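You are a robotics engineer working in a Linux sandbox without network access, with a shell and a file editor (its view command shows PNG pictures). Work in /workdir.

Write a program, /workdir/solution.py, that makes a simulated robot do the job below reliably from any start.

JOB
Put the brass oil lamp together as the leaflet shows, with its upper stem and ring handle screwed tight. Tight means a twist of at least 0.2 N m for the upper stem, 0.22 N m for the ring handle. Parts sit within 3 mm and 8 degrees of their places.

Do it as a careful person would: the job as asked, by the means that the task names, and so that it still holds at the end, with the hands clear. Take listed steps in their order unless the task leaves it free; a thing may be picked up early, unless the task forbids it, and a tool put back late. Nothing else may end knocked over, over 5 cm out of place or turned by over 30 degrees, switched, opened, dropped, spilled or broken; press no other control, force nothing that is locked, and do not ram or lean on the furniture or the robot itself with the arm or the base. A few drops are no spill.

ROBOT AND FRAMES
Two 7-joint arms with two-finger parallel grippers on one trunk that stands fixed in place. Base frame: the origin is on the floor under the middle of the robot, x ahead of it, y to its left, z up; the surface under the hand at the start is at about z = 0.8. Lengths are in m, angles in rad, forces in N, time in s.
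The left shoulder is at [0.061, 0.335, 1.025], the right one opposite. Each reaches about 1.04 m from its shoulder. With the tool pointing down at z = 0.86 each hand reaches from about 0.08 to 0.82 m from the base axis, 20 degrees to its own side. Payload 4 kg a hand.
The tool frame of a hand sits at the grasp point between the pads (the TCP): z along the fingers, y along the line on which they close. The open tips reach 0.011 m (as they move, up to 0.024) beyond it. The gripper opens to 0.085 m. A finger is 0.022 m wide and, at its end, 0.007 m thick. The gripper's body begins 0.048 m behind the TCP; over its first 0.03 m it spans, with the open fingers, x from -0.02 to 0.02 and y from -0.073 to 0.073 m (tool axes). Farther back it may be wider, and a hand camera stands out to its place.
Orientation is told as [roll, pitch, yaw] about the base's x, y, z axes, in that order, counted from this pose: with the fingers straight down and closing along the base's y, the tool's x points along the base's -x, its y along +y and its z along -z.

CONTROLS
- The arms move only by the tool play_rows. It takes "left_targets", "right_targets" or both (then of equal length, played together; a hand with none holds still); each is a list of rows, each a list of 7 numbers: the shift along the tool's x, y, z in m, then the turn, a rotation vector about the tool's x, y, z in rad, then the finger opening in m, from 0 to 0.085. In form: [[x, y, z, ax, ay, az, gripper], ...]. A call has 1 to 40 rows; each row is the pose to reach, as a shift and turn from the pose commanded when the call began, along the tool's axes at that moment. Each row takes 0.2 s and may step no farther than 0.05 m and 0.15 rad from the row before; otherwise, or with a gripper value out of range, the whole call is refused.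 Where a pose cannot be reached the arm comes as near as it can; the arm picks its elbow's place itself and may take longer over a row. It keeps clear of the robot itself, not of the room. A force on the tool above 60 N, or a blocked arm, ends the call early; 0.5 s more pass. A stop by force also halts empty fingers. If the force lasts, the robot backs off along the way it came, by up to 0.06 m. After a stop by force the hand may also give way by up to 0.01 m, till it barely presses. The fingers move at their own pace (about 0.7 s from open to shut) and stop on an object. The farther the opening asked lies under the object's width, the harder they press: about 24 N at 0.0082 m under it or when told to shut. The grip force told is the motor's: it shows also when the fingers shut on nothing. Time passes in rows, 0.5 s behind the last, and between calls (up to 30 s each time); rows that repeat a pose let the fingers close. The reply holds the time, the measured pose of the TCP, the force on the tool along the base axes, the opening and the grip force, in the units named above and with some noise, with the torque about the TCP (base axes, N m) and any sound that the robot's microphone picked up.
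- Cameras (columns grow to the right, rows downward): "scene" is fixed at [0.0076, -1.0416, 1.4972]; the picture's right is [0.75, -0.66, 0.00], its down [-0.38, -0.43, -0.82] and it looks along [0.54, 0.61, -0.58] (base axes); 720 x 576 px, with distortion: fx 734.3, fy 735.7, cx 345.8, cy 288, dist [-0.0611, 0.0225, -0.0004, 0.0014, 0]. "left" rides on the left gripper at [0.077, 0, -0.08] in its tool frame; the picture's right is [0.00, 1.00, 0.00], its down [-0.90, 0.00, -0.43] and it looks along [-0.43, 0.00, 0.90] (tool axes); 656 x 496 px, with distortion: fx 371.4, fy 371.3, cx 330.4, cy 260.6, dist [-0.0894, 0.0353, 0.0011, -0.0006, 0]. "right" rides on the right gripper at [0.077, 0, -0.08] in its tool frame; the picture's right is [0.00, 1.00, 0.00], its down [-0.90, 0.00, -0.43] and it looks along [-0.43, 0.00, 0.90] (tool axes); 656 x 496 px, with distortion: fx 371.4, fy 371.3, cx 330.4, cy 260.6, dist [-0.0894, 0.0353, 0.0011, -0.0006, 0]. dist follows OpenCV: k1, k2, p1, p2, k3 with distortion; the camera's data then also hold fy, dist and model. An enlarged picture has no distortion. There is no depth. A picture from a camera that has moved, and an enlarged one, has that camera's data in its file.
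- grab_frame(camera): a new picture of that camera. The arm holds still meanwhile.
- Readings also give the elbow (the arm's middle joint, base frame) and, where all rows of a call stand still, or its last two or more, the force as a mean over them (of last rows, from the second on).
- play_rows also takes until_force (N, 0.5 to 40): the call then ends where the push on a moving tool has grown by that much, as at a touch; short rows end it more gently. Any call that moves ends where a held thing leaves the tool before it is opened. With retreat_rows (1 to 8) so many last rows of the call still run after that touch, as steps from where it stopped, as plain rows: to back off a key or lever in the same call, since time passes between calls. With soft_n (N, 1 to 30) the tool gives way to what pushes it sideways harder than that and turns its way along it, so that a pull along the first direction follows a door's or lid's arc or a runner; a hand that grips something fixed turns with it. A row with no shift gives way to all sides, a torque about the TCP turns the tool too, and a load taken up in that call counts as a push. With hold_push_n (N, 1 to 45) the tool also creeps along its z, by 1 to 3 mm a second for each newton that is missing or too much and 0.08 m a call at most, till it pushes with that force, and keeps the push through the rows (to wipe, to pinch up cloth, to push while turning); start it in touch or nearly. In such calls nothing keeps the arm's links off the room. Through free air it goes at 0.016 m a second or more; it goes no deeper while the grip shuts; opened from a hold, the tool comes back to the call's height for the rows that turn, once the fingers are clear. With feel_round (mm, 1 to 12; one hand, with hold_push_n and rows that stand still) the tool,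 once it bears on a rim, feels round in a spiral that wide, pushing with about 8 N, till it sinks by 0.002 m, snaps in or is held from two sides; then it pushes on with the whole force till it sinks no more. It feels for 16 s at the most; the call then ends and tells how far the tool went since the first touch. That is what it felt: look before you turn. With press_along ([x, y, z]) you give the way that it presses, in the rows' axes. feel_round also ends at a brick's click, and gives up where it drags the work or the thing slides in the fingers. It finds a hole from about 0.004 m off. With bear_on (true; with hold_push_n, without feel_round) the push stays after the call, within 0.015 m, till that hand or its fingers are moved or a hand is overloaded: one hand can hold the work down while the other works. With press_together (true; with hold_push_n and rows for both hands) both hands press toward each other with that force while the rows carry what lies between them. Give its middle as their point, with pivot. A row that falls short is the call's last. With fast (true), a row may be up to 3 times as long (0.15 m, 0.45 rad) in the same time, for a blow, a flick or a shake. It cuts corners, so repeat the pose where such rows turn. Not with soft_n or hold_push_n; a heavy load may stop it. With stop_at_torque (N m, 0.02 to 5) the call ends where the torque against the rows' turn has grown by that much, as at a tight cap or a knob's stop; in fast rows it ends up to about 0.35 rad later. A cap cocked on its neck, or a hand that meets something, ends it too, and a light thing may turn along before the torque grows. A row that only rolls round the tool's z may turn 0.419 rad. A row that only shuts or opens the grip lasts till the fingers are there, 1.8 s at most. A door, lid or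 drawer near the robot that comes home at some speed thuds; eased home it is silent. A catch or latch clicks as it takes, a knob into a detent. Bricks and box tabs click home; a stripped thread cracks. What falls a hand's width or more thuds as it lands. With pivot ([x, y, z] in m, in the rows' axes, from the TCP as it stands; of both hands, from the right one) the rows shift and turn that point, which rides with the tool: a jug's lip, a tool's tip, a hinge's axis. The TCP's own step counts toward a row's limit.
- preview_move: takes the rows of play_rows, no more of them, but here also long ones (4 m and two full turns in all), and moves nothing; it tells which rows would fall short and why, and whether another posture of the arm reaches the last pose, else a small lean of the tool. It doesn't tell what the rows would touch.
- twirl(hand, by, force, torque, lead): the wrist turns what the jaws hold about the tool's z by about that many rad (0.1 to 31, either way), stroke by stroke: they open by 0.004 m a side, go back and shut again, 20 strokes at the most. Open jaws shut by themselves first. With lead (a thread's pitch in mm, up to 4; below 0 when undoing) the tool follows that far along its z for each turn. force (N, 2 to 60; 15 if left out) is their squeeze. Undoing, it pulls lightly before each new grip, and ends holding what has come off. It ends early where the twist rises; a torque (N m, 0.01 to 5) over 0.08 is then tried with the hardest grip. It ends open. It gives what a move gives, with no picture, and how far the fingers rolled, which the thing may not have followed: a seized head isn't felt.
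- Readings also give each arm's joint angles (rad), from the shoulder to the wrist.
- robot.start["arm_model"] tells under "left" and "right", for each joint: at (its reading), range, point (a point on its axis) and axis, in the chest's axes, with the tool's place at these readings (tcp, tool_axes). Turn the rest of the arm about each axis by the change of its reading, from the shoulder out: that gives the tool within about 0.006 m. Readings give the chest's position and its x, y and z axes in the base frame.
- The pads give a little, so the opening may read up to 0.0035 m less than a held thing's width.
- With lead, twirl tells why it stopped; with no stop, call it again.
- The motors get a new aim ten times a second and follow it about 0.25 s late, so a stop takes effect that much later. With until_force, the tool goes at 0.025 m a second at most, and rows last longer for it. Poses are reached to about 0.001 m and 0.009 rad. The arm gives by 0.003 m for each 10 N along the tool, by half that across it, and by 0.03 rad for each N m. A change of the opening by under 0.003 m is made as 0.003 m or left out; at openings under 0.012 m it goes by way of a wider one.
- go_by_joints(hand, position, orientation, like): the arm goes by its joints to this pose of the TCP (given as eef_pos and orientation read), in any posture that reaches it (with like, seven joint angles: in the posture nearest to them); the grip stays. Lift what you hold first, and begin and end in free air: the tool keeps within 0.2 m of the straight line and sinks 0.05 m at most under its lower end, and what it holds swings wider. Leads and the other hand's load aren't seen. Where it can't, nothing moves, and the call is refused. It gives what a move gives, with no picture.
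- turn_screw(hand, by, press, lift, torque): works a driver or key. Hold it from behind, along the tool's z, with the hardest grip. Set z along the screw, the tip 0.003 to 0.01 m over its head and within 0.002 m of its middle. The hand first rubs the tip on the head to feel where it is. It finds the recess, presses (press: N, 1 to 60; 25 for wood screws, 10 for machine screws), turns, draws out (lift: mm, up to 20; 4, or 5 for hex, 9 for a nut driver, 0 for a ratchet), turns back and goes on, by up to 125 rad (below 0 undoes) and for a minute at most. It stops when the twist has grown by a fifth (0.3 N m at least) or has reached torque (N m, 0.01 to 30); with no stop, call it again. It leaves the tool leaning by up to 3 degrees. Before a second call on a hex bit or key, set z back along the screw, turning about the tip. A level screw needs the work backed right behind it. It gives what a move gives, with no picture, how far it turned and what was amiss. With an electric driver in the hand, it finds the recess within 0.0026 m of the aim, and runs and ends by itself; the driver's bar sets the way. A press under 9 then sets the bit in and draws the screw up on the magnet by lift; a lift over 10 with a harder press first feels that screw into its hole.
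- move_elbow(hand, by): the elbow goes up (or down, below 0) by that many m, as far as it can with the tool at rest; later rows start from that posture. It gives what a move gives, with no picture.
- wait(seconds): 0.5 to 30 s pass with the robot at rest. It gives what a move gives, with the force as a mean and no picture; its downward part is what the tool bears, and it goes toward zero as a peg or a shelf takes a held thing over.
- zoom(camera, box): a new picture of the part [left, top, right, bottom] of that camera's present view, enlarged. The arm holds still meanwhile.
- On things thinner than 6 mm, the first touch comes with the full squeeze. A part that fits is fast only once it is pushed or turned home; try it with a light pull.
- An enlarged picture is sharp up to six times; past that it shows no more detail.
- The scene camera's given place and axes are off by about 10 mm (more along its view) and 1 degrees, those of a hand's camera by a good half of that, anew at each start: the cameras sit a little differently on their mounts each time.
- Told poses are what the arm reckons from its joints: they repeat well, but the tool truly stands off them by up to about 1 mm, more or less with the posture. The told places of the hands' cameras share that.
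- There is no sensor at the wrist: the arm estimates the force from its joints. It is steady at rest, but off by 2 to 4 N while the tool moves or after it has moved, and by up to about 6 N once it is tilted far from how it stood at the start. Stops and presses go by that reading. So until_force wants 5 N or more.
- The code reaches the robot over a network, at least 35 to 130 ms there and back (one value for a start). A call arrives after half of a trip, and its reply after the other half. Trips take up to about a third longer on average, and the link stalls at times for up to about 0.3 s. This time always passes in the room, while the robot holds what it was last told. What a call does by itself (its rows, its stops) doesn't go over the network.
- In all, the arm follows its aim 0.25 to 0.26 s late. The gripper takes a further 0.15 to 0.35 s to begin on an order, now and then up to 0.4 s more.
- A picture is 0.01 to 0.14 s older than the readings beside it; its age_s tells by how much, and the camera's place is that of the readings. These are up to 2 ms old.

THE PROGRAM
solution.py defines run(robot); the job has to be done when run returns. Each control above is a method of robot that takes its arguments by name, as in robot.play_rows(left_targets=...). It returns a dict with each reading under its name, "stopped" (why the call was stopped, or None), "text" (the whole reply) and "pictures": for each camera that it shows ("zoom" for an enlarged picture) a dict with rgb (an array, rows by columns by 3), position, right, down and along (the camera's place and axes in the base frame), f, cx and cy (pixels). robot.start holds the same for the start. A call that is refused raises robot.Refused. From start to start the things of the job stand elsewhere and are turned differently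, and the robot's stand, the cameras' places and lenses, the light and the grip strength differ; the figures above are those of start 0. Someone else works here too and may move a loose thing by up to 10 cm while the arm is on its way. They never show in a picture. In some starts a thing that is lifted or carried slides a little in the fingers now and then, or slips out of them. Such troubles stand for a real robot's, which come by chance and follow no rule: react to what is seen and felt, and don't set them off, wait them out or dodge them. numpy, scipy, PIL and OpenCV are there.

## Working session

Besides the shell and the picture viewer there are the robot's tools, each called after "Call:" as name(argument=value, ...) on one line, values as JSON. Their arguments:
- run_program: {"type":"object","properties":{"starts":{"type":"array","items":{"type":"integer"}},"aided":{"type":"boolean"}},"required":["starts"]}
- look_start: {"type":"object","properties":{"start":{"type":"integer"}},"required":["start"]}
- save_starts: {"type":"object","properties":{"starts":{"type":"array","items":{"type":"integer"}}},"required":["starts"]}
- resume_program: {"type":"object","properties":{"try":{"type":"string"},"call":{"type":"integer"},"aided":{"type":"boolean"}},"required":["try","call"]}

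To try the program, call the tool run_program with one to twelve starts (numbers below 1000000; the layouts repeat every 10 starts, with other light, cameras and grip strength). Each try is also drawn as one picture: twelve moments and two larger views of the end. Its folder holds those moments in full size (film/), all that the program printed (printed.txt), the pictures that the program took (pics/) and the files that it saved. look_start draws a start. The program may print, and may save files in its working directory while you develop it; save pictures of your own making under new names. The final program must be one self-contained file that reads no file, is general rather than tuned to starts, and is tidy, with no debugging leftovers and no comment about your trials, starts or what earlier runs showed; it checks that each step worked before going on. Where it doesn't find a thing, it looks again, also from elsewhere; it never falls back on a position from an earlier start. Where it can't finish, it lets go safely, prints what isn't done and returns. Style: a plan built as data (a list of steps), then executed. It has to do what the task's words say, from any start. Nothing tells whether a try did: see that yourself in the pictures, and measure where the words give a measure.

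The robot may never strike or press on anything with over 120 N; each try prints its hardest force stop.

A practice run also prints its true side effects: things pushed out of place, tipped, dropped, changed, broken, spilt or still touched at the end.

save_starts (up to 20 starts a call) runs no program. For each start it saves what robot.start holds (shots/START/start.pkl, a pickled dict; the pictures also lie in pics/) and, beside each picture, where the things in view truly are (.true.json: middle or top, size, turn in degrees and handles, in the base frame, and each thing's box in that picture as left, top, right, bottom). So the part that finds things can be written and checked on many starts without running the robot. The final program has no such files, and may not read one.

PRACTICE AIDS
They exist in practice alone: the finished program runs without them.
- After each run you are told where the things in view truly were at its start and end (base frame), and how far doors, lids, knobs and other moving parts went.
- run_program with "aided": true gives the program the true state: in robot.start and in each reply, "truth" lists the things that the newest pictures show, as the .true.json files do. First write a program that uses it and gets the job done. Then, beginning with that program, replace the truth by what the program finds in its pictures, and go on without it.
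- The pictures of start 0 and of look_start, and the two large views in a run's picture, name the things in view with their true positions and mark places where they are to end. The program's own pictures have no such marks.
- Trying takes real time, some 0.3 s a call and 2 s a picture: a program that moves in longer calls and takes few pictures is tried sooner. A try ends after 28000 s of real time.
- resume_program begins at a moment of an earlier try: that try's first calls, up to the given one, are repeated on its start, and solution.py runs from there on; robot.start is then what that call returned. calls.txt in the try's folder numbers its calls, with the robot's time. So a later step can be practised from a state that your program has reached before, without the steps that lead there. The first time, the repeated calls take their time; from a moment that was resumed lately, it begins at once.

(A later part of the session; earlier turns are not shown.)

```bash
cd /workdir && cat src/o_place.py src/p_steps.py src/q_run.py src/x_dev.py
```

```text
# ---------------------------------------------------------------- room on the table

RING_TOP, FOOT_ROOM = 0.285, 0.075
YAWS = spin(np.arange(24) * np.pi / 12)


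def lamp_spot(bench, arms):
    """A place for the foot on the bare table, near enough for a hand to come straight down on the lamp's top."""
    y, back = (g.ravel() for g in np.meshgrid(np.arange(-0.16, 0.161, 0.005), np.arange(0.075, 0.26, 0.005)))
    spots = np.c_[np.polyval(bench.edge, y) + back, y, np.full(len(y), bench.table)]
    cost = np.min([arm.chain.postures(tool_pose(spots + RING_TOP * UP, 0, 0))[1].min(1) for arm in arms.values()], 0)
    cost += 0.6 * ramp(back, 0.11, 0.075) + 2 * np.abs(y - bench.part(FOOT).T[1, 3])
    cost[bench.ground(spots, FOOT.shape.high[0] + 5 * MM) > bench.table] = np.inf
    if len(bench.clutter):
        cost += 5 * ramp(cKDTree(bench.clutter[:, :2]).query(spots[:, :2])[0], 0.2, 0.08) ** 2
    for thing in bench.things:
        if thing.kind is not FOOT:
            away = reach_of(thing, spots)
            cost += 0.6 * (away < FOOT_ROOM) + 0.15 * ramp(away, FOOT_ROOM + 0.03, FOOT_ROOM)
    if np.isinf(cost.min()):
        raise Trouble("the table has no free place for the foot within reach")
    return spots[cost.argmin()]


def reach_of(thing, spots):
    """How near a thing comes to each of these spots, seen from above."""
    return cKDTree(apply(thing.T, thing.kind.shape.cloud(3 * MM))[:, :2]).query(spots[..., :2])[0]


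def free_spots(bench, thing, count=4):
    """Level places with room round them where a thing can be put for a while, each with its cost."""
    radius, grid = thing.kind.shape.radius, field_points(0.015).reshape(-1, 2)
    spots = np.c_[grid, bench.ground(np.c_[grid, grid[:, 0]], radius + 3 * MM)]
    points = np.concatenate([bench.clutter] + [apply(T, shape.cloud(6 * MM)) for shape, T in bench.bodies([thing])[len(bench.mats):]])
    room = np.minimum(cKDTree(points[:, :2]).query(grid)[0], np.linalg.norm(grid - bench.spot[:2], axis=1) - FOOT_ROOM - 0.01) - radius
    inside = spots[:, 0] - np.polyval(bench.edge, spots[:, 1]) - radius
    cost = 2 * ramp(room, 0.07, 0.005) ** 2 + ramp(inside, 0.08, 0.02) + 3 * np.abs(spots[:, 0] - 0.58) + np.linalg.norm(spots - thing.middle, axis=1)
    level = spots[:, 2] == bench.ground(spots, -min(radius + 3 * MM, 0.04))
    cost[(room < 0.005) | (inside < 0.02) | (np.abs(spots[:, 1]) > 0.42) | (spots[:, 0] > 0.8) | ~level] = np.inf
    for _ in range(count):
        if np.isfinite(cost.min()):
            spot = spots[cost.argmin()]
            yield spot, cost.min()
            cost[np.linalg.norm(spots - spot, axis=1) < 0.08] = np.inf


def table_goals(bench, thing):
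    """Free places on the table for a thing, with the poses in which it can rest there; the more upright the better."""
    kind = thing.kind
    for spot, cost in free_spots(bench, thing):
        lying = [grounded(bench, kind, R @ turn[:3, :3], spot) for R in resting(kind)[kind is WICK:]
                 for turn in look_alikes(kind, 1)[:None if kind.turns and abs(R[2, 2]) < 0.99 else 1]]
        poses = np.concatenate([pose(p=spot) @ YAWS @ pose(p=-spot) @ T for T in lying])
        poses = poses[bench.above_ground(poses, kind.shape.vertices) > -1 * MM]
        yield Goal(poses, 0.03, lambda tools, costs=cost + 3 * angle_between(poses[:, :3, 2], UP): costs)


# ---------------------------------------------------------------- the steps

BAR_LEAD = 4 * DEG  # tightening the ring handle draws the bar round by about this much


def best_transfer(bench, arms, thing, holds, goals, best=None):
    """The best way for either arm to take a thing to one of these goals, if it is better than the one given."""
    for arm in sorted(arms.values(), key=lambda arm: -SIDE[arm.hand] * thing.middle[1]):
        best = plan_transfer(bench, arm, thing, holds, goals, best.cost - 0.3 if best else np.inf) or best
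    note("plan", thing.kind.name, len(holds.turns), len(goals), describe(best))  # dev
    return best


def put_away(bench, arm):
    """Puts down what an arm holds: where it came from or at a free place."""
    for goal in itertools.chain([Goal(arm.origin[None], 0.035)], table_goals(bench, arm.load)):
        stance = stance_with_load(bench, arm, goal)
        if stance:
            return set_down(bench, arm, stance)
    raise Trouble(f"there is no place to put down the {arm.load.kind.name}")


def put_straight_down(bench, arm):
    """Lowers what an arm holds till it touches something, and lets go."""
    start = arm.T
    creep(arm, shifted(start, (bench.table - arm.load.corners[:, 2].min()) * UP), 3 * MM, 7)
    arm.load = None
    arm.fingers(arm.gap + 10 * MM)
    arm.line(shifted(arm.T, (start - arm.T)[:3, 3]))


def set_aside(bench, arms, thing):
    """Moves a thing to a free place, as upright as one grip can get it, and looks how it lies; tells whether there was a way."""
    goals = list(table_goals(bench, thing))
    transfer = best_transfer(bench, arms, thing, grasps(thing.kind, rough=True), goals)
    if not transfer or transfer.place.part[2, 2] < 0.9:
        transfer = best_transfer(bench, arms, thing, pinches(thing), goals, transfer)
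    if transfer:
        pick(bench, transfer)
        set_down(bench, transfer.arm, transfer.place)
        find_again(bench, arms, thing)
    return bool(transfer)


def take(bench, arms, kind, goal):
    """Gets a part into a hand that can put it at a goal; gives that arm and its stance.

    Where no grip serves, the part is first laid down more handily, or its neighbours are moved away.
    """
    for arm in (arm for arm in arms.values() if arm.load):
        stance = arm.load.kind is kind and stance_with_load(bench, arm, goal)
        if stance:
            return arm, stance
        put_away(bench, arm)
    for _ in range(4):
        things = sorted((thing for thing in bench.loose if thing.kind is kind), key=lambda thing: -thing.middle[2])
        if not things:
            raise Trouble(f"the {kind.name} is not to be seen")
        for thing in things:
            transfer = best_transfer(bench, arms, thing, grasps(kind), [goal])
            if transfer:
                pick(bench, transfer)
                return transfer.arm, transfer.place
        away = {other: reach_of(other, things[0].middle) for other in bench.loose if other.kind not in (kind, FOOT, SHADE)}
        neighbours = sorted((other for other in away if away[other] < 0.09), key=away.get)
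        if not any(set_aside(bench, arms, thing) for thing in things + neighbours):
            break
    raise Trouble(f"there is no way to bring the {kind.name} to its place")


def stand(bench, arms, step):
    """Stands the foot where a hand can come straight down on the finished lamp."""
    foot = bench.part(FOOT)
    bench.spot = lamp_spot(bench, arms)
    note("spot", bench.spot / MM, foot.T[:3, 3] / MM, bench.edge)  # dev
    for arm in arms.values():
        choose_rest(bench, arm, bench.spot)
    for thing in bench.loose:
        if thing is not foot and reach_of(thing, bench.spot) < FOOT_ROOM and not set_aside(bench, arms, thing):
            raise Trouble(f"the {thing.kind.name} cannot be moved out of the foot's way")
    arm, stance = take(bench, arms, FOOT, Goal(shifted(YAWS, bench.spot), 0.035))
    set_down(bench, arm, stance)
    foot.T = pose(p=foot.T[:3, 3])
    check_seats(bench, arms, [foot])
    return foot


def seats(bench, step):
    """The poses in which a step's part may end."""
    host = bench.part(step.host)
    turns = look_alikes(SHADE) if step.kind is SHADE else YAWS
    if step.kind is BAR:
        turns = spin(heading(bench.part(FONT).T) + BAR_LEAD - heading(host.T)) @ look_alikes(FONT)
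    return host.T @ shifted(turns, np.array(step.seat) * MM)


def nearest_seat(bench, step, T):
    poses = seats(bench, step)
    return poses[np.argmax((poses[:, :3, :3] * T[:3, :3]).sum((1, 2)))]


def insert(bench, arm, stance, step):
    """Takes aim with the part that is held over its seat and slides it in; where it meets the rim, it aims a little aside."""
    thing, depth, misses = arm.load, step.depth * MM, 0
    for _ in range(8):
        mouth = nearest_seat(bench, step, stance.part)[:3, 3] + depth * UP
        arm.line(showing_pose(bench, arm, mouth))
        change = sight(bench, arm, bench.part(step.host), mouth)
        if change is None:
            break
        if departure(stance.part, thing, stance.tool @ arm.hold) > 5 * MM:
            raise Trouble(f"the {thing.kind.name} has slid in the fingers")
        if change < 2.5 * MM:
            aside = 0.8 * MM * np.sqrt(misses) * rot(2.4 * misses * UP) @ EX
            if slide_in(arm, stance, shifted(nearest_seat(bench, step, stance.part), aside) @ inv(arm.hold), depth, step.short * MM):
                return
            withdraw(arm)
            misses += 1
    put_away(bench, arm)
    raise Trouble(f"the {thing.kind.name} could not be brought into its seat")


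def slot_reach(bench, arms, bars):
    """For each pose of the bar, a cost for how awkwardly the arm on the shades' side gets to its two slots."""
    arm = arms["left" if sum(thing.T[1, 3] for thing in bench.things if thing.kind is SHADE) > 0 else "right"]
    tools = tool_pose([[(x, 0, 0.095)] for x in (SLOT_RADIUS, -SLOT_RADIUS)], np.array([90, -90]) * DEG, 30 * DEG)
    costs = arm.chain.postures((bars[:, None, None] @ tools).reshape(-1, 4, 4))[1].reshape(len(bars), 2, -1).min(2)
    note("slots", arm.hand, costs.ravel(), [heading(T) / DEG for T in bars])  # dev
    return 2 * np.minimum(costs, 3).sum(1)


def mount(bench, arms, step):
    """Slides a part over its rod or into its socket and lets it settle."""
    poses = seats(bench, step)
    later = slot_reach(bench, arms, poses) if step.kind is BAR else 0.0
    arm, stance = take(bench, arms, step.kind, Goal(poses, (step.depth + 14) * MM, lambda tools: poor_sight(tools) + later))
    thing = arm.load
    carry(bench, arm, stance)
    with contextlib.suppress(Slip):
        insert(bench, arm, stance, step)
    thing.T, thing.host, thing.lost = nearest_seat(bench, step, stance.part), bench.part(step.host), False
    let_go(arm)
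    bench.done[step] = thing
    check_seats(bench, arms, [thing])
    return thing


def screw(bench, arms, step):
    """Screws a part that stands on its thread tight, with the hand coming straight down on it."""
    thing, thread = bench.part(step.kind), step.thread
    hold, goal = pose(TOOL_DOWN, thread.height * MM * UP), Goal(thing.T @ look_alikes(thing.kind), 0.0)
    options = [(Stances(bench, arm, thing, goal, hold[None], [thread.span * MM]).best(0), arm) for arm in arms.values()]
    stance, arm = min((option for option in options if option[0]), key=lambda option: option[0].cost, default=(None, None))
    if not stance:
        raise Trouble(f"no hand can come down on the {thing.kind.name}")
    note("screw", arm.hand, stance.cost, stance.q_back)  # dev
    reach_round(bench, arm, thing, stance, [arm, arm.other], 2 * MM)
    if thread.steadied:
        steady_font(bench, arm.other)
    start, seat = arm.T, apply(thing.host.T, np.array(step.seat) * MM)
    tight = Winder(arm, thread, seat).wind_home()
    turned = spin(heading(arm.T @ inv(start)) if thing.kind.turns else 0.0)
    thing.T = shifted(pose(thing.T[:3, :3]) @ turned, seat)
    withdraw(arm.other)
    withdraw(arm)
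    if not tight:
        raise Trouble(f"the {thing.kind.name} does not get tight")
    check_seats(bench, arms, [thing])
    return thing


def finish(bench, arms, step):
    """Takes the hands away and checks the parts that nothing holds down."""
    for arm in arms.values():
        get_ready(bench, arm)
    check_seats(bench, arms, [thing for thing in bench.things if thing.kind in (WICK, BAR, RING, SHADE)])


@dataclass(eq=False)
class Step:
    """One thing to do. Lengths are in mm.

    seat: where the part ends in its host's frame; depth: how far it slides to get there; short: how high over it the fingers open.
    """
    action: callable
    kind: Kind = None
    host: Kind = None
    seat: tuple = None
    depth: float = 0.0
    short: float = 2.0
    thread: Thread = None

    def __str__(self):
        return self.action.__name__ + (f" the {self.kind.name}" if self.kind else "")


PLAN = [
    Step(stand, FOOT),
    Step(mount, BALUSTER, FOOT, (0, 0, 28), 144),
    Step(mount, PAN, FOOT, (0, 0, 66), 106),
    Step(mount, BEAD, FOOT, (0, 0, 82), 90),
    Step(mount, FONT, FOOT, (0, 0, 100), 72),
    *[Step(mount, WICK, FONT, (x, y, 27.6), 12.4) for x, y in ((58, 0), (-58, 0), (0, 58), (0, -58))],
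    Step(mount, LID, FOOT, (0, 0, 140), 32),
    Step(mount, STEM, FOOT, (0, 0, 165), 7, short=-1),
    Step(screw, STEM, seat=(0, 0, 160), thread=Thread(26, 26, 32, 0.4, least_twist=0.2, most_twist=0.42, steadied=True)),
    Step(mount, BAR, STEM, (0, 0, 40), 36),
    Step(mount, COLLAR, STEM, (0, 0, 54.2), 21.8),
    Step(mount, RING, STEM, (0, 0, 71.5), 4.5, short=-2.5),
    Step(screw, RING, seat=(0, 0, 66.2), thread=Thread(6.4, 36, 50, 0.08, least_twist=0.22, most_twist=0.38)),
    *[Step(mount, SHADE, BAR, (x, 0, 3.2), 12.8) for x in (58, -58)],
    Step(finish),
]


# ---------------------------------------------------------------- carrying out the plan

ATTEMPTS = 7


def get_bearings(bench, arms, step):
    """Frees the hands from tight places, and looks for the parts that have gone astray or that a step needs."""
    for arm in arms.values():
        withdraw(arm)
    lost = bench.drop_lost()
    if lost or step.kind in bench.missing:
        search(bench, arms, lost)


def next_step(bench):
    return next((step for step in PLAN if step not in bench.done), None)


def carry_out(bench, arms):
    """Does the steps in their order; after a setback it goes back to the first one that is not done."""
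    setbacks = dict.fromkeys(PLAN, 0)
    while step := next_step(bench):
        try:
            get_bearings(bench, arms, step)
            step = next_step(bench)
            bench.done[step] = step.action(bench, arms, step)
            bench.tried.clear()
            checkpoint("s%d" % PLAN.index(step), (bench, arms))  # dev
        except Trouble as trouble:
            print(f"Setback ({step}): {trouble}")
            note("SETBACK", step, trouble), checkpoint("trouble", (bench, arms))  # dev
            setbacks[step] += 1
            if setbacks[step] == ATTEMPTS:
                raise


def give_up(bench, arms):
    """Puts down what the hands hold and takes them away."""
    for arm in arms.values():
        with contextlib.suppress(Trouble):
            withdraw(arm)
        for unload in (put_away, put_straight_down):
            with contextlib.suppress(Trouble):
                if arm.load:
                    unload(bench, arm)
        with contextlib.suppress(Trouble):
            if arm.rest is not None:
                make_way(bench, arm)


def run(robot):
    robot = Recorder(robot)  # dev
    bench, readings = Bench(), dict(robot.start)
    arms = {hand: Arm(robot, hand, readings) for hand in HANDS}
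    arms["left"].other, arms["right"].other = arms["right"], arms["left"]
    readings.pop("pictures")  # dev
    try:
        survey(bench, arms)
        checkpoint("survey", (bench, arms))  # dev
        carry_out(bench, arms)
        print("The lamp is together.")
    except Trouble as trouble:
        give_up(bench, arms)
        print(f"Gave up: {trouble}. Not done: {'; '.join(str(step) for step in PLAN if step not in bench.done)}.")


# ================================================================ development only
import pickle, time, os, sys, glob
np.seterr(all='ignore')
np.set_printoptions(precision=2, suppress=True, linewidth=200)
def keep(view, tag, **more):
    d = {k: v for k, v in view.__dict__.items() if k not in ("layers", "brass")}
    d["rgb"] = cv2.imencode(".png", view.rgb)[1]
    with open("views.pkl", "ab") as f:
        pickle.dump((tag, d, dict(more, call=Recorder.count)), f)
    return view
def _fmt(w):
    if isinstance(w, (float, np.floating)): return "%.2f" % w
    if isinstance(w, (list, tuple)): return "(" + " ".join(map(_fmt, w)) + ")"
    return str(w)
def note(*words):
    with open("log.txt", "a") as f:
        print("#", Recorder.count, "cpu%.0f" % time.process_time(), *map(_fmt, words), file=f)
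class Recorder:
    count = 0
    def __init__(self, robot):
        self.robot, self.Refused, self.start = robot, robot.Refused, robot.start
    def __getattr__(self, control):
        def call(**a):
            hand = a.get("hand") or a.get("camera") or ("left" if "left_targets" in a else "right")
            rows = a.get(hand + "_targets")
            opts = {k: (np.round(v, 3).tolist() if not isinstance(v, (str, bool)) else v) for k, v in a.items() if "targets" not in k and k not in ("hand", "camera", "like", "orientation")}
            what = f"{control} {hand[0]} " + (f"n{len(rows)} {np.array(rows[-1]) * (1000, 1000, 1000, 57.3, 57.3, 57.3, 1000)} " if rows else "") + str(opts or "")
            try:
                r = getattr(self.robot, control)(**a)
            except self.robot.Refused as e:
                print("R", what, "REFUSED", e, file=open("log.txt", "a")); raise
            Recorder.count += 1
            with open("log.txt", "a") as f:
                if hand + "_eef_pos" in r:
                    g = lambda n: np.array(r[f"{hand}_{n}"])
                    print(Recorder.count, "t%.0f" % r["time"], what, "->", g("eef_pos") * 1000, "F", g("force").round(1), "M", g("moment"), "gap %.1f/%.0f" % (g("finger_gap") * 1000, g("finger_force")), (r["stopped"] or "").replace("the force on the tool changed by as much as was asked", "TOUCH").replace("; the commanded pose now lies on the row's line, as far along as the tool got", ""), file=f)
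                    known = ("time:", "left_", "right_", "chest", "truth", "left joints allow", "right joints allow", "stopped in row")
                    rest = [l for l in r["text"].split("\n") if l.strip() and not l.startswith(known)]
                    if rest: print("    TEXT", " | ".join(rest)[:600], file=f)
                else:
                    print(Recorder.count, what, file=f)
            return r
        return call
class _P(pickle.Pickler):
    def persistent_id(self, o):
        if isinstance(o, Kind): return ("kind", o.name)
        if isinstance(o, Recorder): return ("robot",)
        if isinstance(o, Step): return ("step", PLAN.index(o))
        if isinstance(o, type) and o.__module__ == Kind.__module__: return ("class", o.__name__)
    def reducer_override(self, o):
        if type(o).__module__ == Kind.__module__ and not isinstance(o, type) and not callable(o):
            return (object.__new__, (type(o),), {k: v for k, v in o.__dict__.items() if k not in ("layers", "brass", "pictures")})
        return NotImplemented
def checkpoint(name, state):
    note("CHECKPOINT", name)
    with open(f"state_{Recorder.count:04d}_{name}.pkl", "wb") as f:
        _P(f).dump(state)
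def restore(path, robot):
    class U(pickle.Unpickler):
        def persistent_load(self, p):
            return robot if p[0] == "robot" else PLAN[p[1]] if p[0] == "step" else globals()[p[1]] if p[0] == "class" else next(k for k in KINDS if k.name == p[1])
    Recorder.count = int(os.path.basename(path).split("_")[1])
    out = U(open(path, "rb")).load()
    out[0].__dict__.setdefault("tried", [])
    for a in out[1].values(): a.__dict__.setdefault("trail", []), a.__dict__.setdefault("shunned", [])
    return out
def describe(transfer):
    def one(st):
        z = st.tool[:3, 2]
        return 'tilt %.0f az %.0f camz %.2f open %.0f c %.2f' % (np.degrees(np.arccos(np.clip(-z[2], -1, 1))), np.degrees(np.arctan2(z[1], z[0])), st.tool[2, 0], st.opening * 1000, st.cost)
    return transfer and '%s %.2f w%.0f | %s | %s' % (transfer.arm.hand, transfer.cost, transfer.width * 1000, one(transfer.pick), one(transfer.place))
def upgrade(bench, arms):
    """old pickles"""
    bench.done = {}
    for a in arms.values(): a.stance = a.origin = None
    for t in bench.things: t.host, t.lost = None, False
    for step in PLAN:
        c = [t for t in bench.things if t.kind is step.kind and getattr(t, "mounted", False)]
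        if c and step.action is mount:
            t = min(c, key=lambda t: np.linalg.norm(t.T[:3, 3] - apply(bench.part(step.host).T, np.array(step.seat) * MM)))
            t.host = bench.part(step.host); bench.done[step] = t
            if t.kind is WICK: t.T = t.host.T @ pose(p=np.array(step.seat) * MM)
        elif c: bench.done[step] = c[0]
    return bench, arms
def spy(arm):
    """aided runs: the true turns of the lamp's parts"""
    if "truth" in arm.readings or getattr(spy, "on", False):
        arm.other.zoom(arm.T[:3, 3] - 0.05 * UP, 0.12)
        note("TRUE", *["%s %.0f z%.0f" % (t["name"].split()[-1], t["yaw"], t["centre"][2] * 1000) for t in arm.readings["truth"] if t["name"].split()[-1] in ("foot", "font", "stem", "bar", "handle", "lid", "holder")])
```

```bash
cd /workdir && cat src/k_grasp.py src/m_look.py
```

```text
# ---------------------------------------------------------------- ways to hold a part

PAD_HALF, PAD_LENGTH = 11 * MM, 37 * MM


@dataclass
class Holds:
    """Tool poses in a part's frame with the widths held and how poor each is; any of turns may be applied to them."""
    poses: np.ndarray
    widths: np.ndarray
    costs: np.ndarray
    turns: np.ndarray

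    def __getitem__(self, some):
        return Holds(self.poses[some], self.widths[some], self.costs[some], self.turns)

    def fitting(self, kind):
        """Those with which nothing but the pads comes near the part, the best first."""
        fits, openings = np.zeros(len(self.poses), bool), np.ceil(self.widths / MM) * MM + 3 * MM
        for opening in np.unique(openings):
            fits[openings == opening] = hand_room(self.poses[openings == opening], opening, kind.shape.cloud(2.5 * MM), 2 * MM) > 1 * MM
        return self[fits][np.argsort(self.costs[fits])]


def look_alikes(kind, steps=24):
    """The turns of a sort of part that make no difference to a grip."""
    count = kind.turns or steps
    turns = spin(np.arange(count) * 2 * np.pi / count)
    return np.r_[turns, turns @ pose(np.diag([1.0, -1.0, -1.0]), UP * kind.height)] if kind.flips else turns


def as_resting(thing):
    """The look-alike of a thing's pose that comes nearest to one of its sort's resting rotations."""
    poses = thing.T @ look_alikes(thing.kind, 360)
    return poses[(poses[:, 2, :3] @ np.array(resting(thing.kind))[:, 2].T).max(1).argmax()]


@functools.cache
def grasps(kind, rough=False):
    """The holds by a sort of part's listed grips, from all sides."""
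    rows, offsets = [], MM * np.array(list(itertools.product((-8, -5, -2.5, 0, 2.5, 5, 8), (2, 3.5, 5.5, 8, 13))))
    for (width, closing, low, high), pitch in itertools.product([*kind.grips, *kind.rough_grips * rough], range(-120, 181, 5)):
        tip, spots = fingertip(width * MM), np.outer(np.linspace(low, high, 5) * MM, UP)
        middle = pose(rot(UP * (closing - 90) * DEG) @ TOOL_DOWN @ rot(pitch * DEG * EY), spots[2])
        for across, depth in offsets[pitch % 2::2]:
            G = middle @ pose(p=(across, 0, depth - tip))
            x, _, z = apply(inv(G), spots).T
            touch = ramp(np.minimum(PAD_HALF - np.abs(x), tip - z), 0, 4.5 * MM).mean()
            if touch > 0.35:
                cost = 2.5 * (1 - touch) + 10 * abs(across) + 0.25 * min(abs(pitch - 44) * DEG, 1.5)
                rows.append((G, width * MM, cost))
    return Holds(*map(np.array, zip(*rows)), look_alikes(kind)).fitting(kind)


def pinches(thing, batches=12, count=1000):
    """Holds from above for a thing as it lies, wherever the two pads meet it squarely; good enough to shift it."""
    chance, T, shape = np.random.default_rng(0), as_resting(thing), thing.kind.shape
    points, found = shape.cloud(max(1.5 * MM, shape.radius / 20)).astype(np.float32), []
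    for _ in range(batches):
        yaw, tilt, across, depth = chance.uniform((0, -50 * DEG, -9 * MM, 2 * MM), (2 * np.pi, 70 * DEG, 9 * MM, 12 * MM), (count, 4)).T
        lean = rot(np.outer(chance.normal(0, 7 * DEG, count), EX))
        tips = inv(T) @ tool_pose(apply(T, chance.choice(points, count)), yaw, tilt) @ pose(lean, np.c_[across, 0 * yaw, depth])
        x, y, z = np.moveaxis((points - tips[:, None, :3, 3].astype(np.float32)) @ tips[:, :3, :3].astype(np.float32), 2, 0)
        margin = np.minimum(PAD_HALF - np.abs(x), np.minimum(-z, PAD_LENGTH + z))
        ends, margins, centres = [], [], []
        for side in (y, -y):
            ends.append(np.where(margin > 0, side, -1).max(1))
            touched = (margin > 0) & (side > ends[-1][:, None] - 0.3 * MM)
            margins.append(np.where(touched, margin, 0).max(1))
            centres.append(np.c_[(x * touched).sum(1), (z * touched).sum(1)] / np.maximum(touched.sum(1), 1)[:, None])
        widths, margins = sum(ends), np.minimum(*margins)
        skew = np.linalg.norm(centres[0] - centres[1], axis=1) / np.maximum(widths, 5 * MM)
        good = (margins > 2 * MM) & (skew < 0.25) & (widths > 3.5 * MM) & (widths < WIDE_OPEN - 6 * MM)
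        shift = np.c_[0 * yaw, (ends[0] - ends[1]) / 2, -fingertip(np.clip(widths, 0, WIDE_OPEN))]
        found.append([part[good] for part in (tips @ pose(p=shift), widths, 1.5 + 4 * skew + 2 * ramp(margins, 6 * MM, 2 * MM))])
    return Holds(*map(np.concatenate, zip(*found)), np.eye(4)[None]).fitting(thing.kind)


# ---------------------------------------------------------------- choosing how to take a part and put it down

BACK_OFF = np.array([8, 18, 30, 45]) * MM
OVER_GROUND, BESIDE_THINGS = 0.8 * MM, 1.5 * MM


@dataclass
class Goal:
    """Poses at which a part is held, how far it goes straight up from them, and a cost for the tool's poses there."""
    poses: np.ndarray
    rise: float
    cost: callable = lambda tools: 0.0


@dataclass
class Stance:
    """How the hand stands at a part: it comes or goes open by way of back, and laden by way of above."""
    cost: float
    tool: np.ndarray
    part: np.ndarray
    opening: float
    back: np.ndarray
    above: np.ndarray
    q_back: np.ndarray
    q_above: np.ndarray


class Stances:
    """All the ways in which one arm can hold a part at a goal."""

    def __init__(self, bench, arm, thing, goal, holds, widths):
        self.bench, self.arm, self.kind, poses = bench, arm, thing.kind, goal.poses
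        self.poses, self.rise, self.widths = poses, goal.rise, widths
        self.tools = poses @ holds[:, None]
        middles = (poses @ pose(p=thing.kind.shape.middle))[:, :3, 3]
        lowest = np.array([(tools[:, 2, :3] @ self.corners(n).T).min(1) + tools[:, 2, 3] for n, tools in enumerate(self.tools)])
        free = lowest > bench.ground(middles, -0.015) + OVER_GROUND
        _, first, group = np.unique(np.c_[holds[:, :3, :3].reshape(-1, 9), widths].round(3) + 0.0, True, True, axis=0)
        reach = np.full((len(first), len(poses)), np.inf)
        np.minimum.at(reach, group.ravel(), np.where(free, 0, np.inf))
        for some in np.array_split(np.argwhere(reach == 0), 1 + reach.size // 2000):
            reach[tuple(some.T)] = self.reaches(self.tools[first[some[:, 0]], some[:, 1]])[1].min(1) if len(some) else 0
        self.rough = np.where(free, reach[group.ravel()] + goal.cost(self.tools), np.inf)
        self.bound = self.rough.min(1)
        points = np.concatenate([bench.cloud([thing]), Space.of_arm(arm.other, arm.other.rest, Space.MARGIN)])
        away = cKDTree(middles).query(points)[0]
        self.points = np.r_[points[away < 0.08], thin_out(points[(away >= 0.08) & (away < 0.45)], 8 * MM)]
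        self.tree = cKDTree(self.points)
        self.found = {}

    def corners(self, n):
        return hand_corners(round(self.widths[n] + 2 * MM, 3))

    def reaches(self, tools):
        """Postures for tool poses with their costs; those that the arm has failed to get to cost more."""
        q, low = self.arm.chain.postures(tools)
        high = self.arm.chain.postures(shifted(tools, UP * self.rise))[1]
        shunned = sum(2 * ramp(effort(q, other), 1.0, 0.3) for other in self.arm.shunned)
        across = 3 * ramp(SIDE[self.arm.hand] * tools[:, 1:2, 3], -0.15, -0.35)
        return q, (low + high) / 2 + 0.08 * effort(q, self.arm.q) + across + shunned

    def best(self, n):
        """The best stance with the n-th hold, or None."""
        if n not in self.found:
            self.found[n] = self.search(n)
        return self.found[n]

    def search(self, n):
        options = np.argsort(self.rough[n])[:min(40, np.isfinite(self.rough[n]).sum())]
        clear = self.bench.above_ground(self.tools[n, options], self.corners(n))
        options, clear = options[clear > OVER_GROUND], clear[clear > OVER_GROUND]
        room = hand_room(self.tools[n, options], self.widths[n] + 6 * MM, self.points, 10 * MM)
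        costs = np.where(room > BESIDE_THINGS, self.rough[n, options] + ramp(clear, 5 * MM, OVER_GROUND) ** 2, np.inf)
        bounds, best = costs + self.cramped(room), None
        for k in np.argsort(bounds)[:4]:
            if bounds[k] < (best.cost if best else np.inf):
                stance = self.checked(n, options[k], costs[k])
                best = stance if stance and (not best or stance.cost < best.cost) else best
        return best

    @staticmethod
    def cramped(room):
        return ramp(room, 10 * MM, BESIDE_THINGS) ** 2

    def follow(self, q, tools):
        """The postures along these tool poses if they are easy and free, else None."""
        chain = self.arm.chain
        path = chain.follow(q, tools)
        if path is None or np.isinf(chain.strain(path)).any():
            return None
        return path if self.tree.query(chain.spine(path), distance_upper_bound=0.08)[0].min() > 0.07 else None

    def checked(self, n, k, base_cost):
        tool, width = self.tools[n, k], self.widths[n]
        above = shifted(tool, np.outer(np.linspace(0, self.rise, 2 + int(self.rise / 0.015)), UP))
        laden = hand_room(above, width, self.points, 10 * MM).min()
        (q,), (costs,) = self.reaches(tool[None])
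        paths = (self.follow(start, above[[0, len(above) // 2, -1]]) for start in q[np.argsort(costs)[:min(3, np.isfinite(costs).sum())]])
        rising = next((path for path in paths if path is not None), None) if laden > BESIDE_THINGS else None
        if rising is None:
            return None
        own, best = apply(self.poses[k], self.kind.shape.cloud(3 * MM)), None
        ways = [(-tool[:3, 2], 0.0), (UP, 0.1)]
        ways += [(tool[:3, 0], 0.5), (-tool[:3, 0], 0.5)] if self.rise == 0 else []
        for spare, (way, extra) in itertools.product((18 * MM, 11 * MM, 6 * MM), ways):
            cost = base_cost + extra + 0.7 * ramp(spare, 18 * MM, 6 * MM) ** 2
            if best and cost + self.cramped(laden) >= best.cost:
                continue
            opening, back = min(width + spare, WIDE_OPEN), shifted(tool, np.outer(np.r_[0, BACK_OFF], way))
            room = min(hand_room(back, opening, self.points, 10 * MM).min(), hand_room(back[1:], opening, own, 3 * MM).min() * 4,
                       self.bench.above_ground(back, hand_corners(opening)).min() * 10, laden)
            cost += self.cramped(room)
            leaving = self.follow(rising[0], back[-1:]) if room > BESIDE_THINGS and not (best and cost >= best.cost) else None
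            if leaving is not None:
                best = Stance(cost, tool, self.poses[k], opening, back[-1], above[-1], leaving[-1], rising[-1])
        return best


@dataclass
class Transfer:
    cost: float
    arm: Arm
    thing: Thing
    hold: np.ndarray
    width: float
    pick: Stance
    place: Stance


def plan_transfer(bench, arm, thing, holds, goals, beat=np.inf):
    """The best way for one arm to take a thing by one of these holds to one of these goals, or None."""
    T = as_resting(thing)
    lever = np.cross(T[2, :3], thing.kind.shape.cloud(3 * MM).mean(0) - (holds.poses @ pose(p=0.012 * UP))[:, :3, 3])
    costs = holds.costs + np.linalg.norm(lever, axis=1) / 0.05 * (abs(T[2, 2]) < 0.8 or len(holds.turns) == 1)
    for kind, hand, hold in bench.tried:
        alike = (holds.poses[:, :3, :3] * hold[:3, :3]).sum((1, 2)) > 1 + 2 * np.cos(30 * DEG)
        costs = costs + 0.6 * (kind is thing.kind and hand == arm.hand) * alike
    picks, best = Stances(bench, arm, thing, Goal(T @ holds.turns, 0.035), holds.poses, holds.widths), None
    for goal in goals:
        some = [n for n in np.nonzero(costs + picks.bound < beat)[0] if picks.found.get(n, True)]
        if not some:
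            break
        places = Stances(bench, arm, thing, goal, holds.poses[some], holds.widths[some])
        bound = (costs + picks.bound)[some] + places.bound
        for m in np.argsort(bound):
            if bound[m] >= beat:
                break
            n = some[m]
            pick = picks.best(n)
            place = pick and costs[n] + pick.cost + places.bound[m] < beat and places.best(m)
            cost = costs[n] + pick.cost + place.cost + 0.15 * max(effort(pick.q_above, place.q_above) - 1.5, 0) if place else np.inf
            if cost < beat:
                best = Transfer(cost, arm, thing, holds.poses[n], holds.widths[n], pick, place)
                beat = 0.9 * best.cost - 0.1
    return best


# ---------------------------------------------------------------- the survey, and close looks at single parts

SURVEY = ((0.52, 0.42, 0, 35), (0.69, 0.40, -25, 30), (0.70, 0.22, 0, 30), (0.61, 0.03, -25, 27),
          (0.50, 0.02, 45, 35), (0.55, 0.20, 80, 15), (0.45, 0.20, 0, 55), (0.56, 0.30, -70, 20))
SURVEY_HEIGHT, PARKED = 0.33, (0.40, 0.45, 0.36)


def survey_poses(bench, arm):
    side = SIDE[arm.hand]
    return [tool_pose((x, y * side, bench.table + SURVEY_HEIGHT), yaw * side * DEG, tilt * DEG) for x, y, yaw, tilt in SURVEY]


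def survey(bench, arms):
    """Pictures the table in pairs from many sides, sets the cameras by that and maps what stands there."""
    for arm in arms.values():
        parked = tool_pose(np.multiply(PARKED, (1, SIDE[arm.hand], 1)) + bench.table * UP, 0, 25 * DEG)
        arm.line(shifted(arm.T, (parked - arm.T)[:3, 3] * (0, 0, 1)), 0.04)
        arm.rest = posture_for(arm, parked)
    firsts, seconds = [], []
    for arm in arms.values():
        make_way(bench, arm.other)
        for tool in survey_poses(bench, arm):
            q = posture_for(arm, tool)
            if q is not None:
                go_evenly(arm, q)
                firsts.append(arm.frame())
                arm.line(arm.T @ pose(p=0.04 * SIDE[arm.hand] * EY), 0.04)
                seconds.append(arm.frame())
                keep(firsts[-1], "survey"), keep(seconds[-1], "survey")  # dev
    bench.table = calibrate(arms, firsts, bench.table)
    for arm in arms.values():
        balance(arm, firsts, bench.table)
    clouds = [stereo_points(a, arms[b.hand].correct(b)) for a, b in zip(firsts, seconds)]
    bench.mats, bench.edge = find_mats(firsts, bench.table), find_edge(clouds, bench.table)
    relief = find_relief(firsts, clouds, bench.table)
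    bench.clutter = clutter_points(bench, relief)
    take_stock(bench, arms, firsts, 4)
    bench.clutter = clutter_points(bench, relief)


def search(bench, arms, lost):
    """Pictures the table anew, strikes off what no longer lies where it did, and looks for all that is missing."""
    wide = []
    for arm in sorted(arms.values(), key=lambda arm: -effort(arm.q, arm.rest)):
        get_ready(bench, arm)
        for tool in survey_poses(bench, arm):
            postures = (posture_for(arm, shifted(tool, rise * UP)) for rise in (0.0, 0.05))
            if look_from(bench, arm, (q for q in postures if q is not None and Space(bench, arm).room(q[None])[0] > Space.MARGIN)):
                wide.append(arm.frame())
                keep(wide[-1], "wide")  # dev
    for thing in bench.loose:
        thing.lost = thing not in [arm.load for arm in arms.values()] and brassiness(thing, wide) < 0.45
        note("brassiness", thing.kind.name, brassiness(thing, wide))  # dev
    bench.drop_lost()
    take_stock(bench, arms, wide, 4, [site_of(thing) for thing in lost if thing.host])


def site_of(thing):
    return Site(thing.middle, max(0.05, thing.kind.shape.radius + 0.012), [thing.kind])


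def find_again(bench, arms, thing):
    """Looks afresh at a thing that may have rolled or toppled."""
    bench.things.remove(thing)
    take_stock(bench, arms, [], 2, [site_of(thing)])


def brassiness(thing, views):
    """How much like brass these views show the place of a thing."""
    points = apply(thing.T, thing.kind.shape.cloud(3 * MM))
    samples = [view.brass[tuple(uv[view.inside(uv)].astype(int).T[::-1])] for view in views for uv in [view.project(points)[0]]]
    brass, shown = np.concatenate(samples).sum(0) + 255.0
    return brass / shown


def get_ready(bench, arm):
    """Clears the way and the sight for an arm that is to look about."""
    make_way(bench, arm.other)
    if not arm.load:
        arm.fingers(WIDE_OPEN)


def take_stock(bench, arms, wide, rounds, hints=()):
    """Has close looks where wide pictures hint at missing parts, and notes those that are there."""
    seen = []
    for _ in range(rounds):
        sites = [next((old for old in seen if np.linalg.norm(old.centre - site.centre) < 8 * MM and site.kinds[0] in old.kinds), site)
                 for site in find_sites(bench, wide, bench.missing)]
        sites = [site for site in (*hints, *sites) if site not in seen or (site.verdict[2] > 0.3 and len(site.views) < 6)]
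        sites = sites[:len(bench.missing) + 1]
        note("sites", len(sites), [k.name for k in bench.missing])  # dev
        examine(bench, arms, sites)
        seen = accept(bench, sites + [site for site in seen if site not in sites])
        if not bench.missing or not sites:
            break


def shows(bench, arm, point, radius):
    """Whether a hand's camera has the ball about a point in its picture, clear of the fingers and of tall things."""
    camera = arm.T @ CAMERA
    x = apply(inv(camera), point)
    fingers = apply(inv(CAMERA), finger_shape(round(arm.gap / MM)).cloud(4 * MM))
    tall = bench.clutter[np.linalg.norm(bench.clutter - point, axis=1) > 2 * radius + 0.03]
    in_the_way = cKDTree(np.linspace(point, camera[:3, 3], 40)).query(tall, distance_upper_bound=0.02)[0] < 0.6 * radius
    return ((np.abs(x[:2]) + radius < x[2] * np.array([0.85, 0.62])).all() and in_the_way.sum() < 6
            and angle_between(fingers, x).min() * x[2] > radius)


def examine(bench, arms, sites):
    """Takes close pictures of each site from sides that are new to it."""
    def novelty(site, towards):
        return np.min([angle_between(towards, view.eye - site.centre) for view in site.views] + [towards[..., 0] + 9], 0)

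    middle = np.mean([T[1, 3] for _, T in bench.mats] or [0.0])
    wanted = {site: max(3, len(site.views) + 2) for site in sites}
    for arm in sorted(arms.values(), key=lambda arm: -effort(arm.q, arm.rest)):
        own = [site for site in sites if (site.centre[1] > middle) == (arm.hand == "left")]
        while own := [site for site in own if len(site.views) < wanted[site]]:
            seed = min(own, key=lambda site: (len(site.views), np.linalg.norm(site.centre - np.mean([s.centre for s in own], 0))))
            had = len(seed.views)
            get_ready(bench, arm)
            look_from(bench, arm, vantages(
                bench, arm, seed.centre, 0.04, (0.33, 0.38, 0.28) if len(own) > 2 else (0.26, 0.32, 0.38),
                lambda towards: 2 * np.abs(towards[:, 2] - 0.72) + 4 * ramp(novelty(seed, towards), 65 * DEG, 15 * DEG)))
            for site in own:
                towards = unit((arm.T @ CAMERA)[:3, 3] - site.centre)
                if shows(bench, arm, site.centre, min(0.5 * site.radius, 0.04)) and novelty(site, towards) > 22 * DEG:
                    site.views.append(arm.zoom(site.centre, site.radius))
                    keep(site.views[-1], "site", centre=site.centre, radius=site.radius, kinds=[k.name for k in site.kinds])  # dev
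            own = [site for site in own if site is not seed or len(site.views) > had]


def zoom_on(arm, points, border=8 * MM):
    """An enlarged picture that holds these points."""
    centre = (points.min(0) + points.max(0)) / 2
    return arm.zoom(centre, 1.1 * np.linalg.norm(points - centre, axis=1).max() + border)


def grounded(bench, kind, R, middle):
    """The pose in which a part so turned rests on the table or mat with its middle over a point."""
    T = pose(R, middle - R @ kind.shape.middle)
    low = apply(T, kind.shape.vertices)
    return shifted(T, UP * (bench.ground(low, 0.0) - low[:, 2]).max())
```

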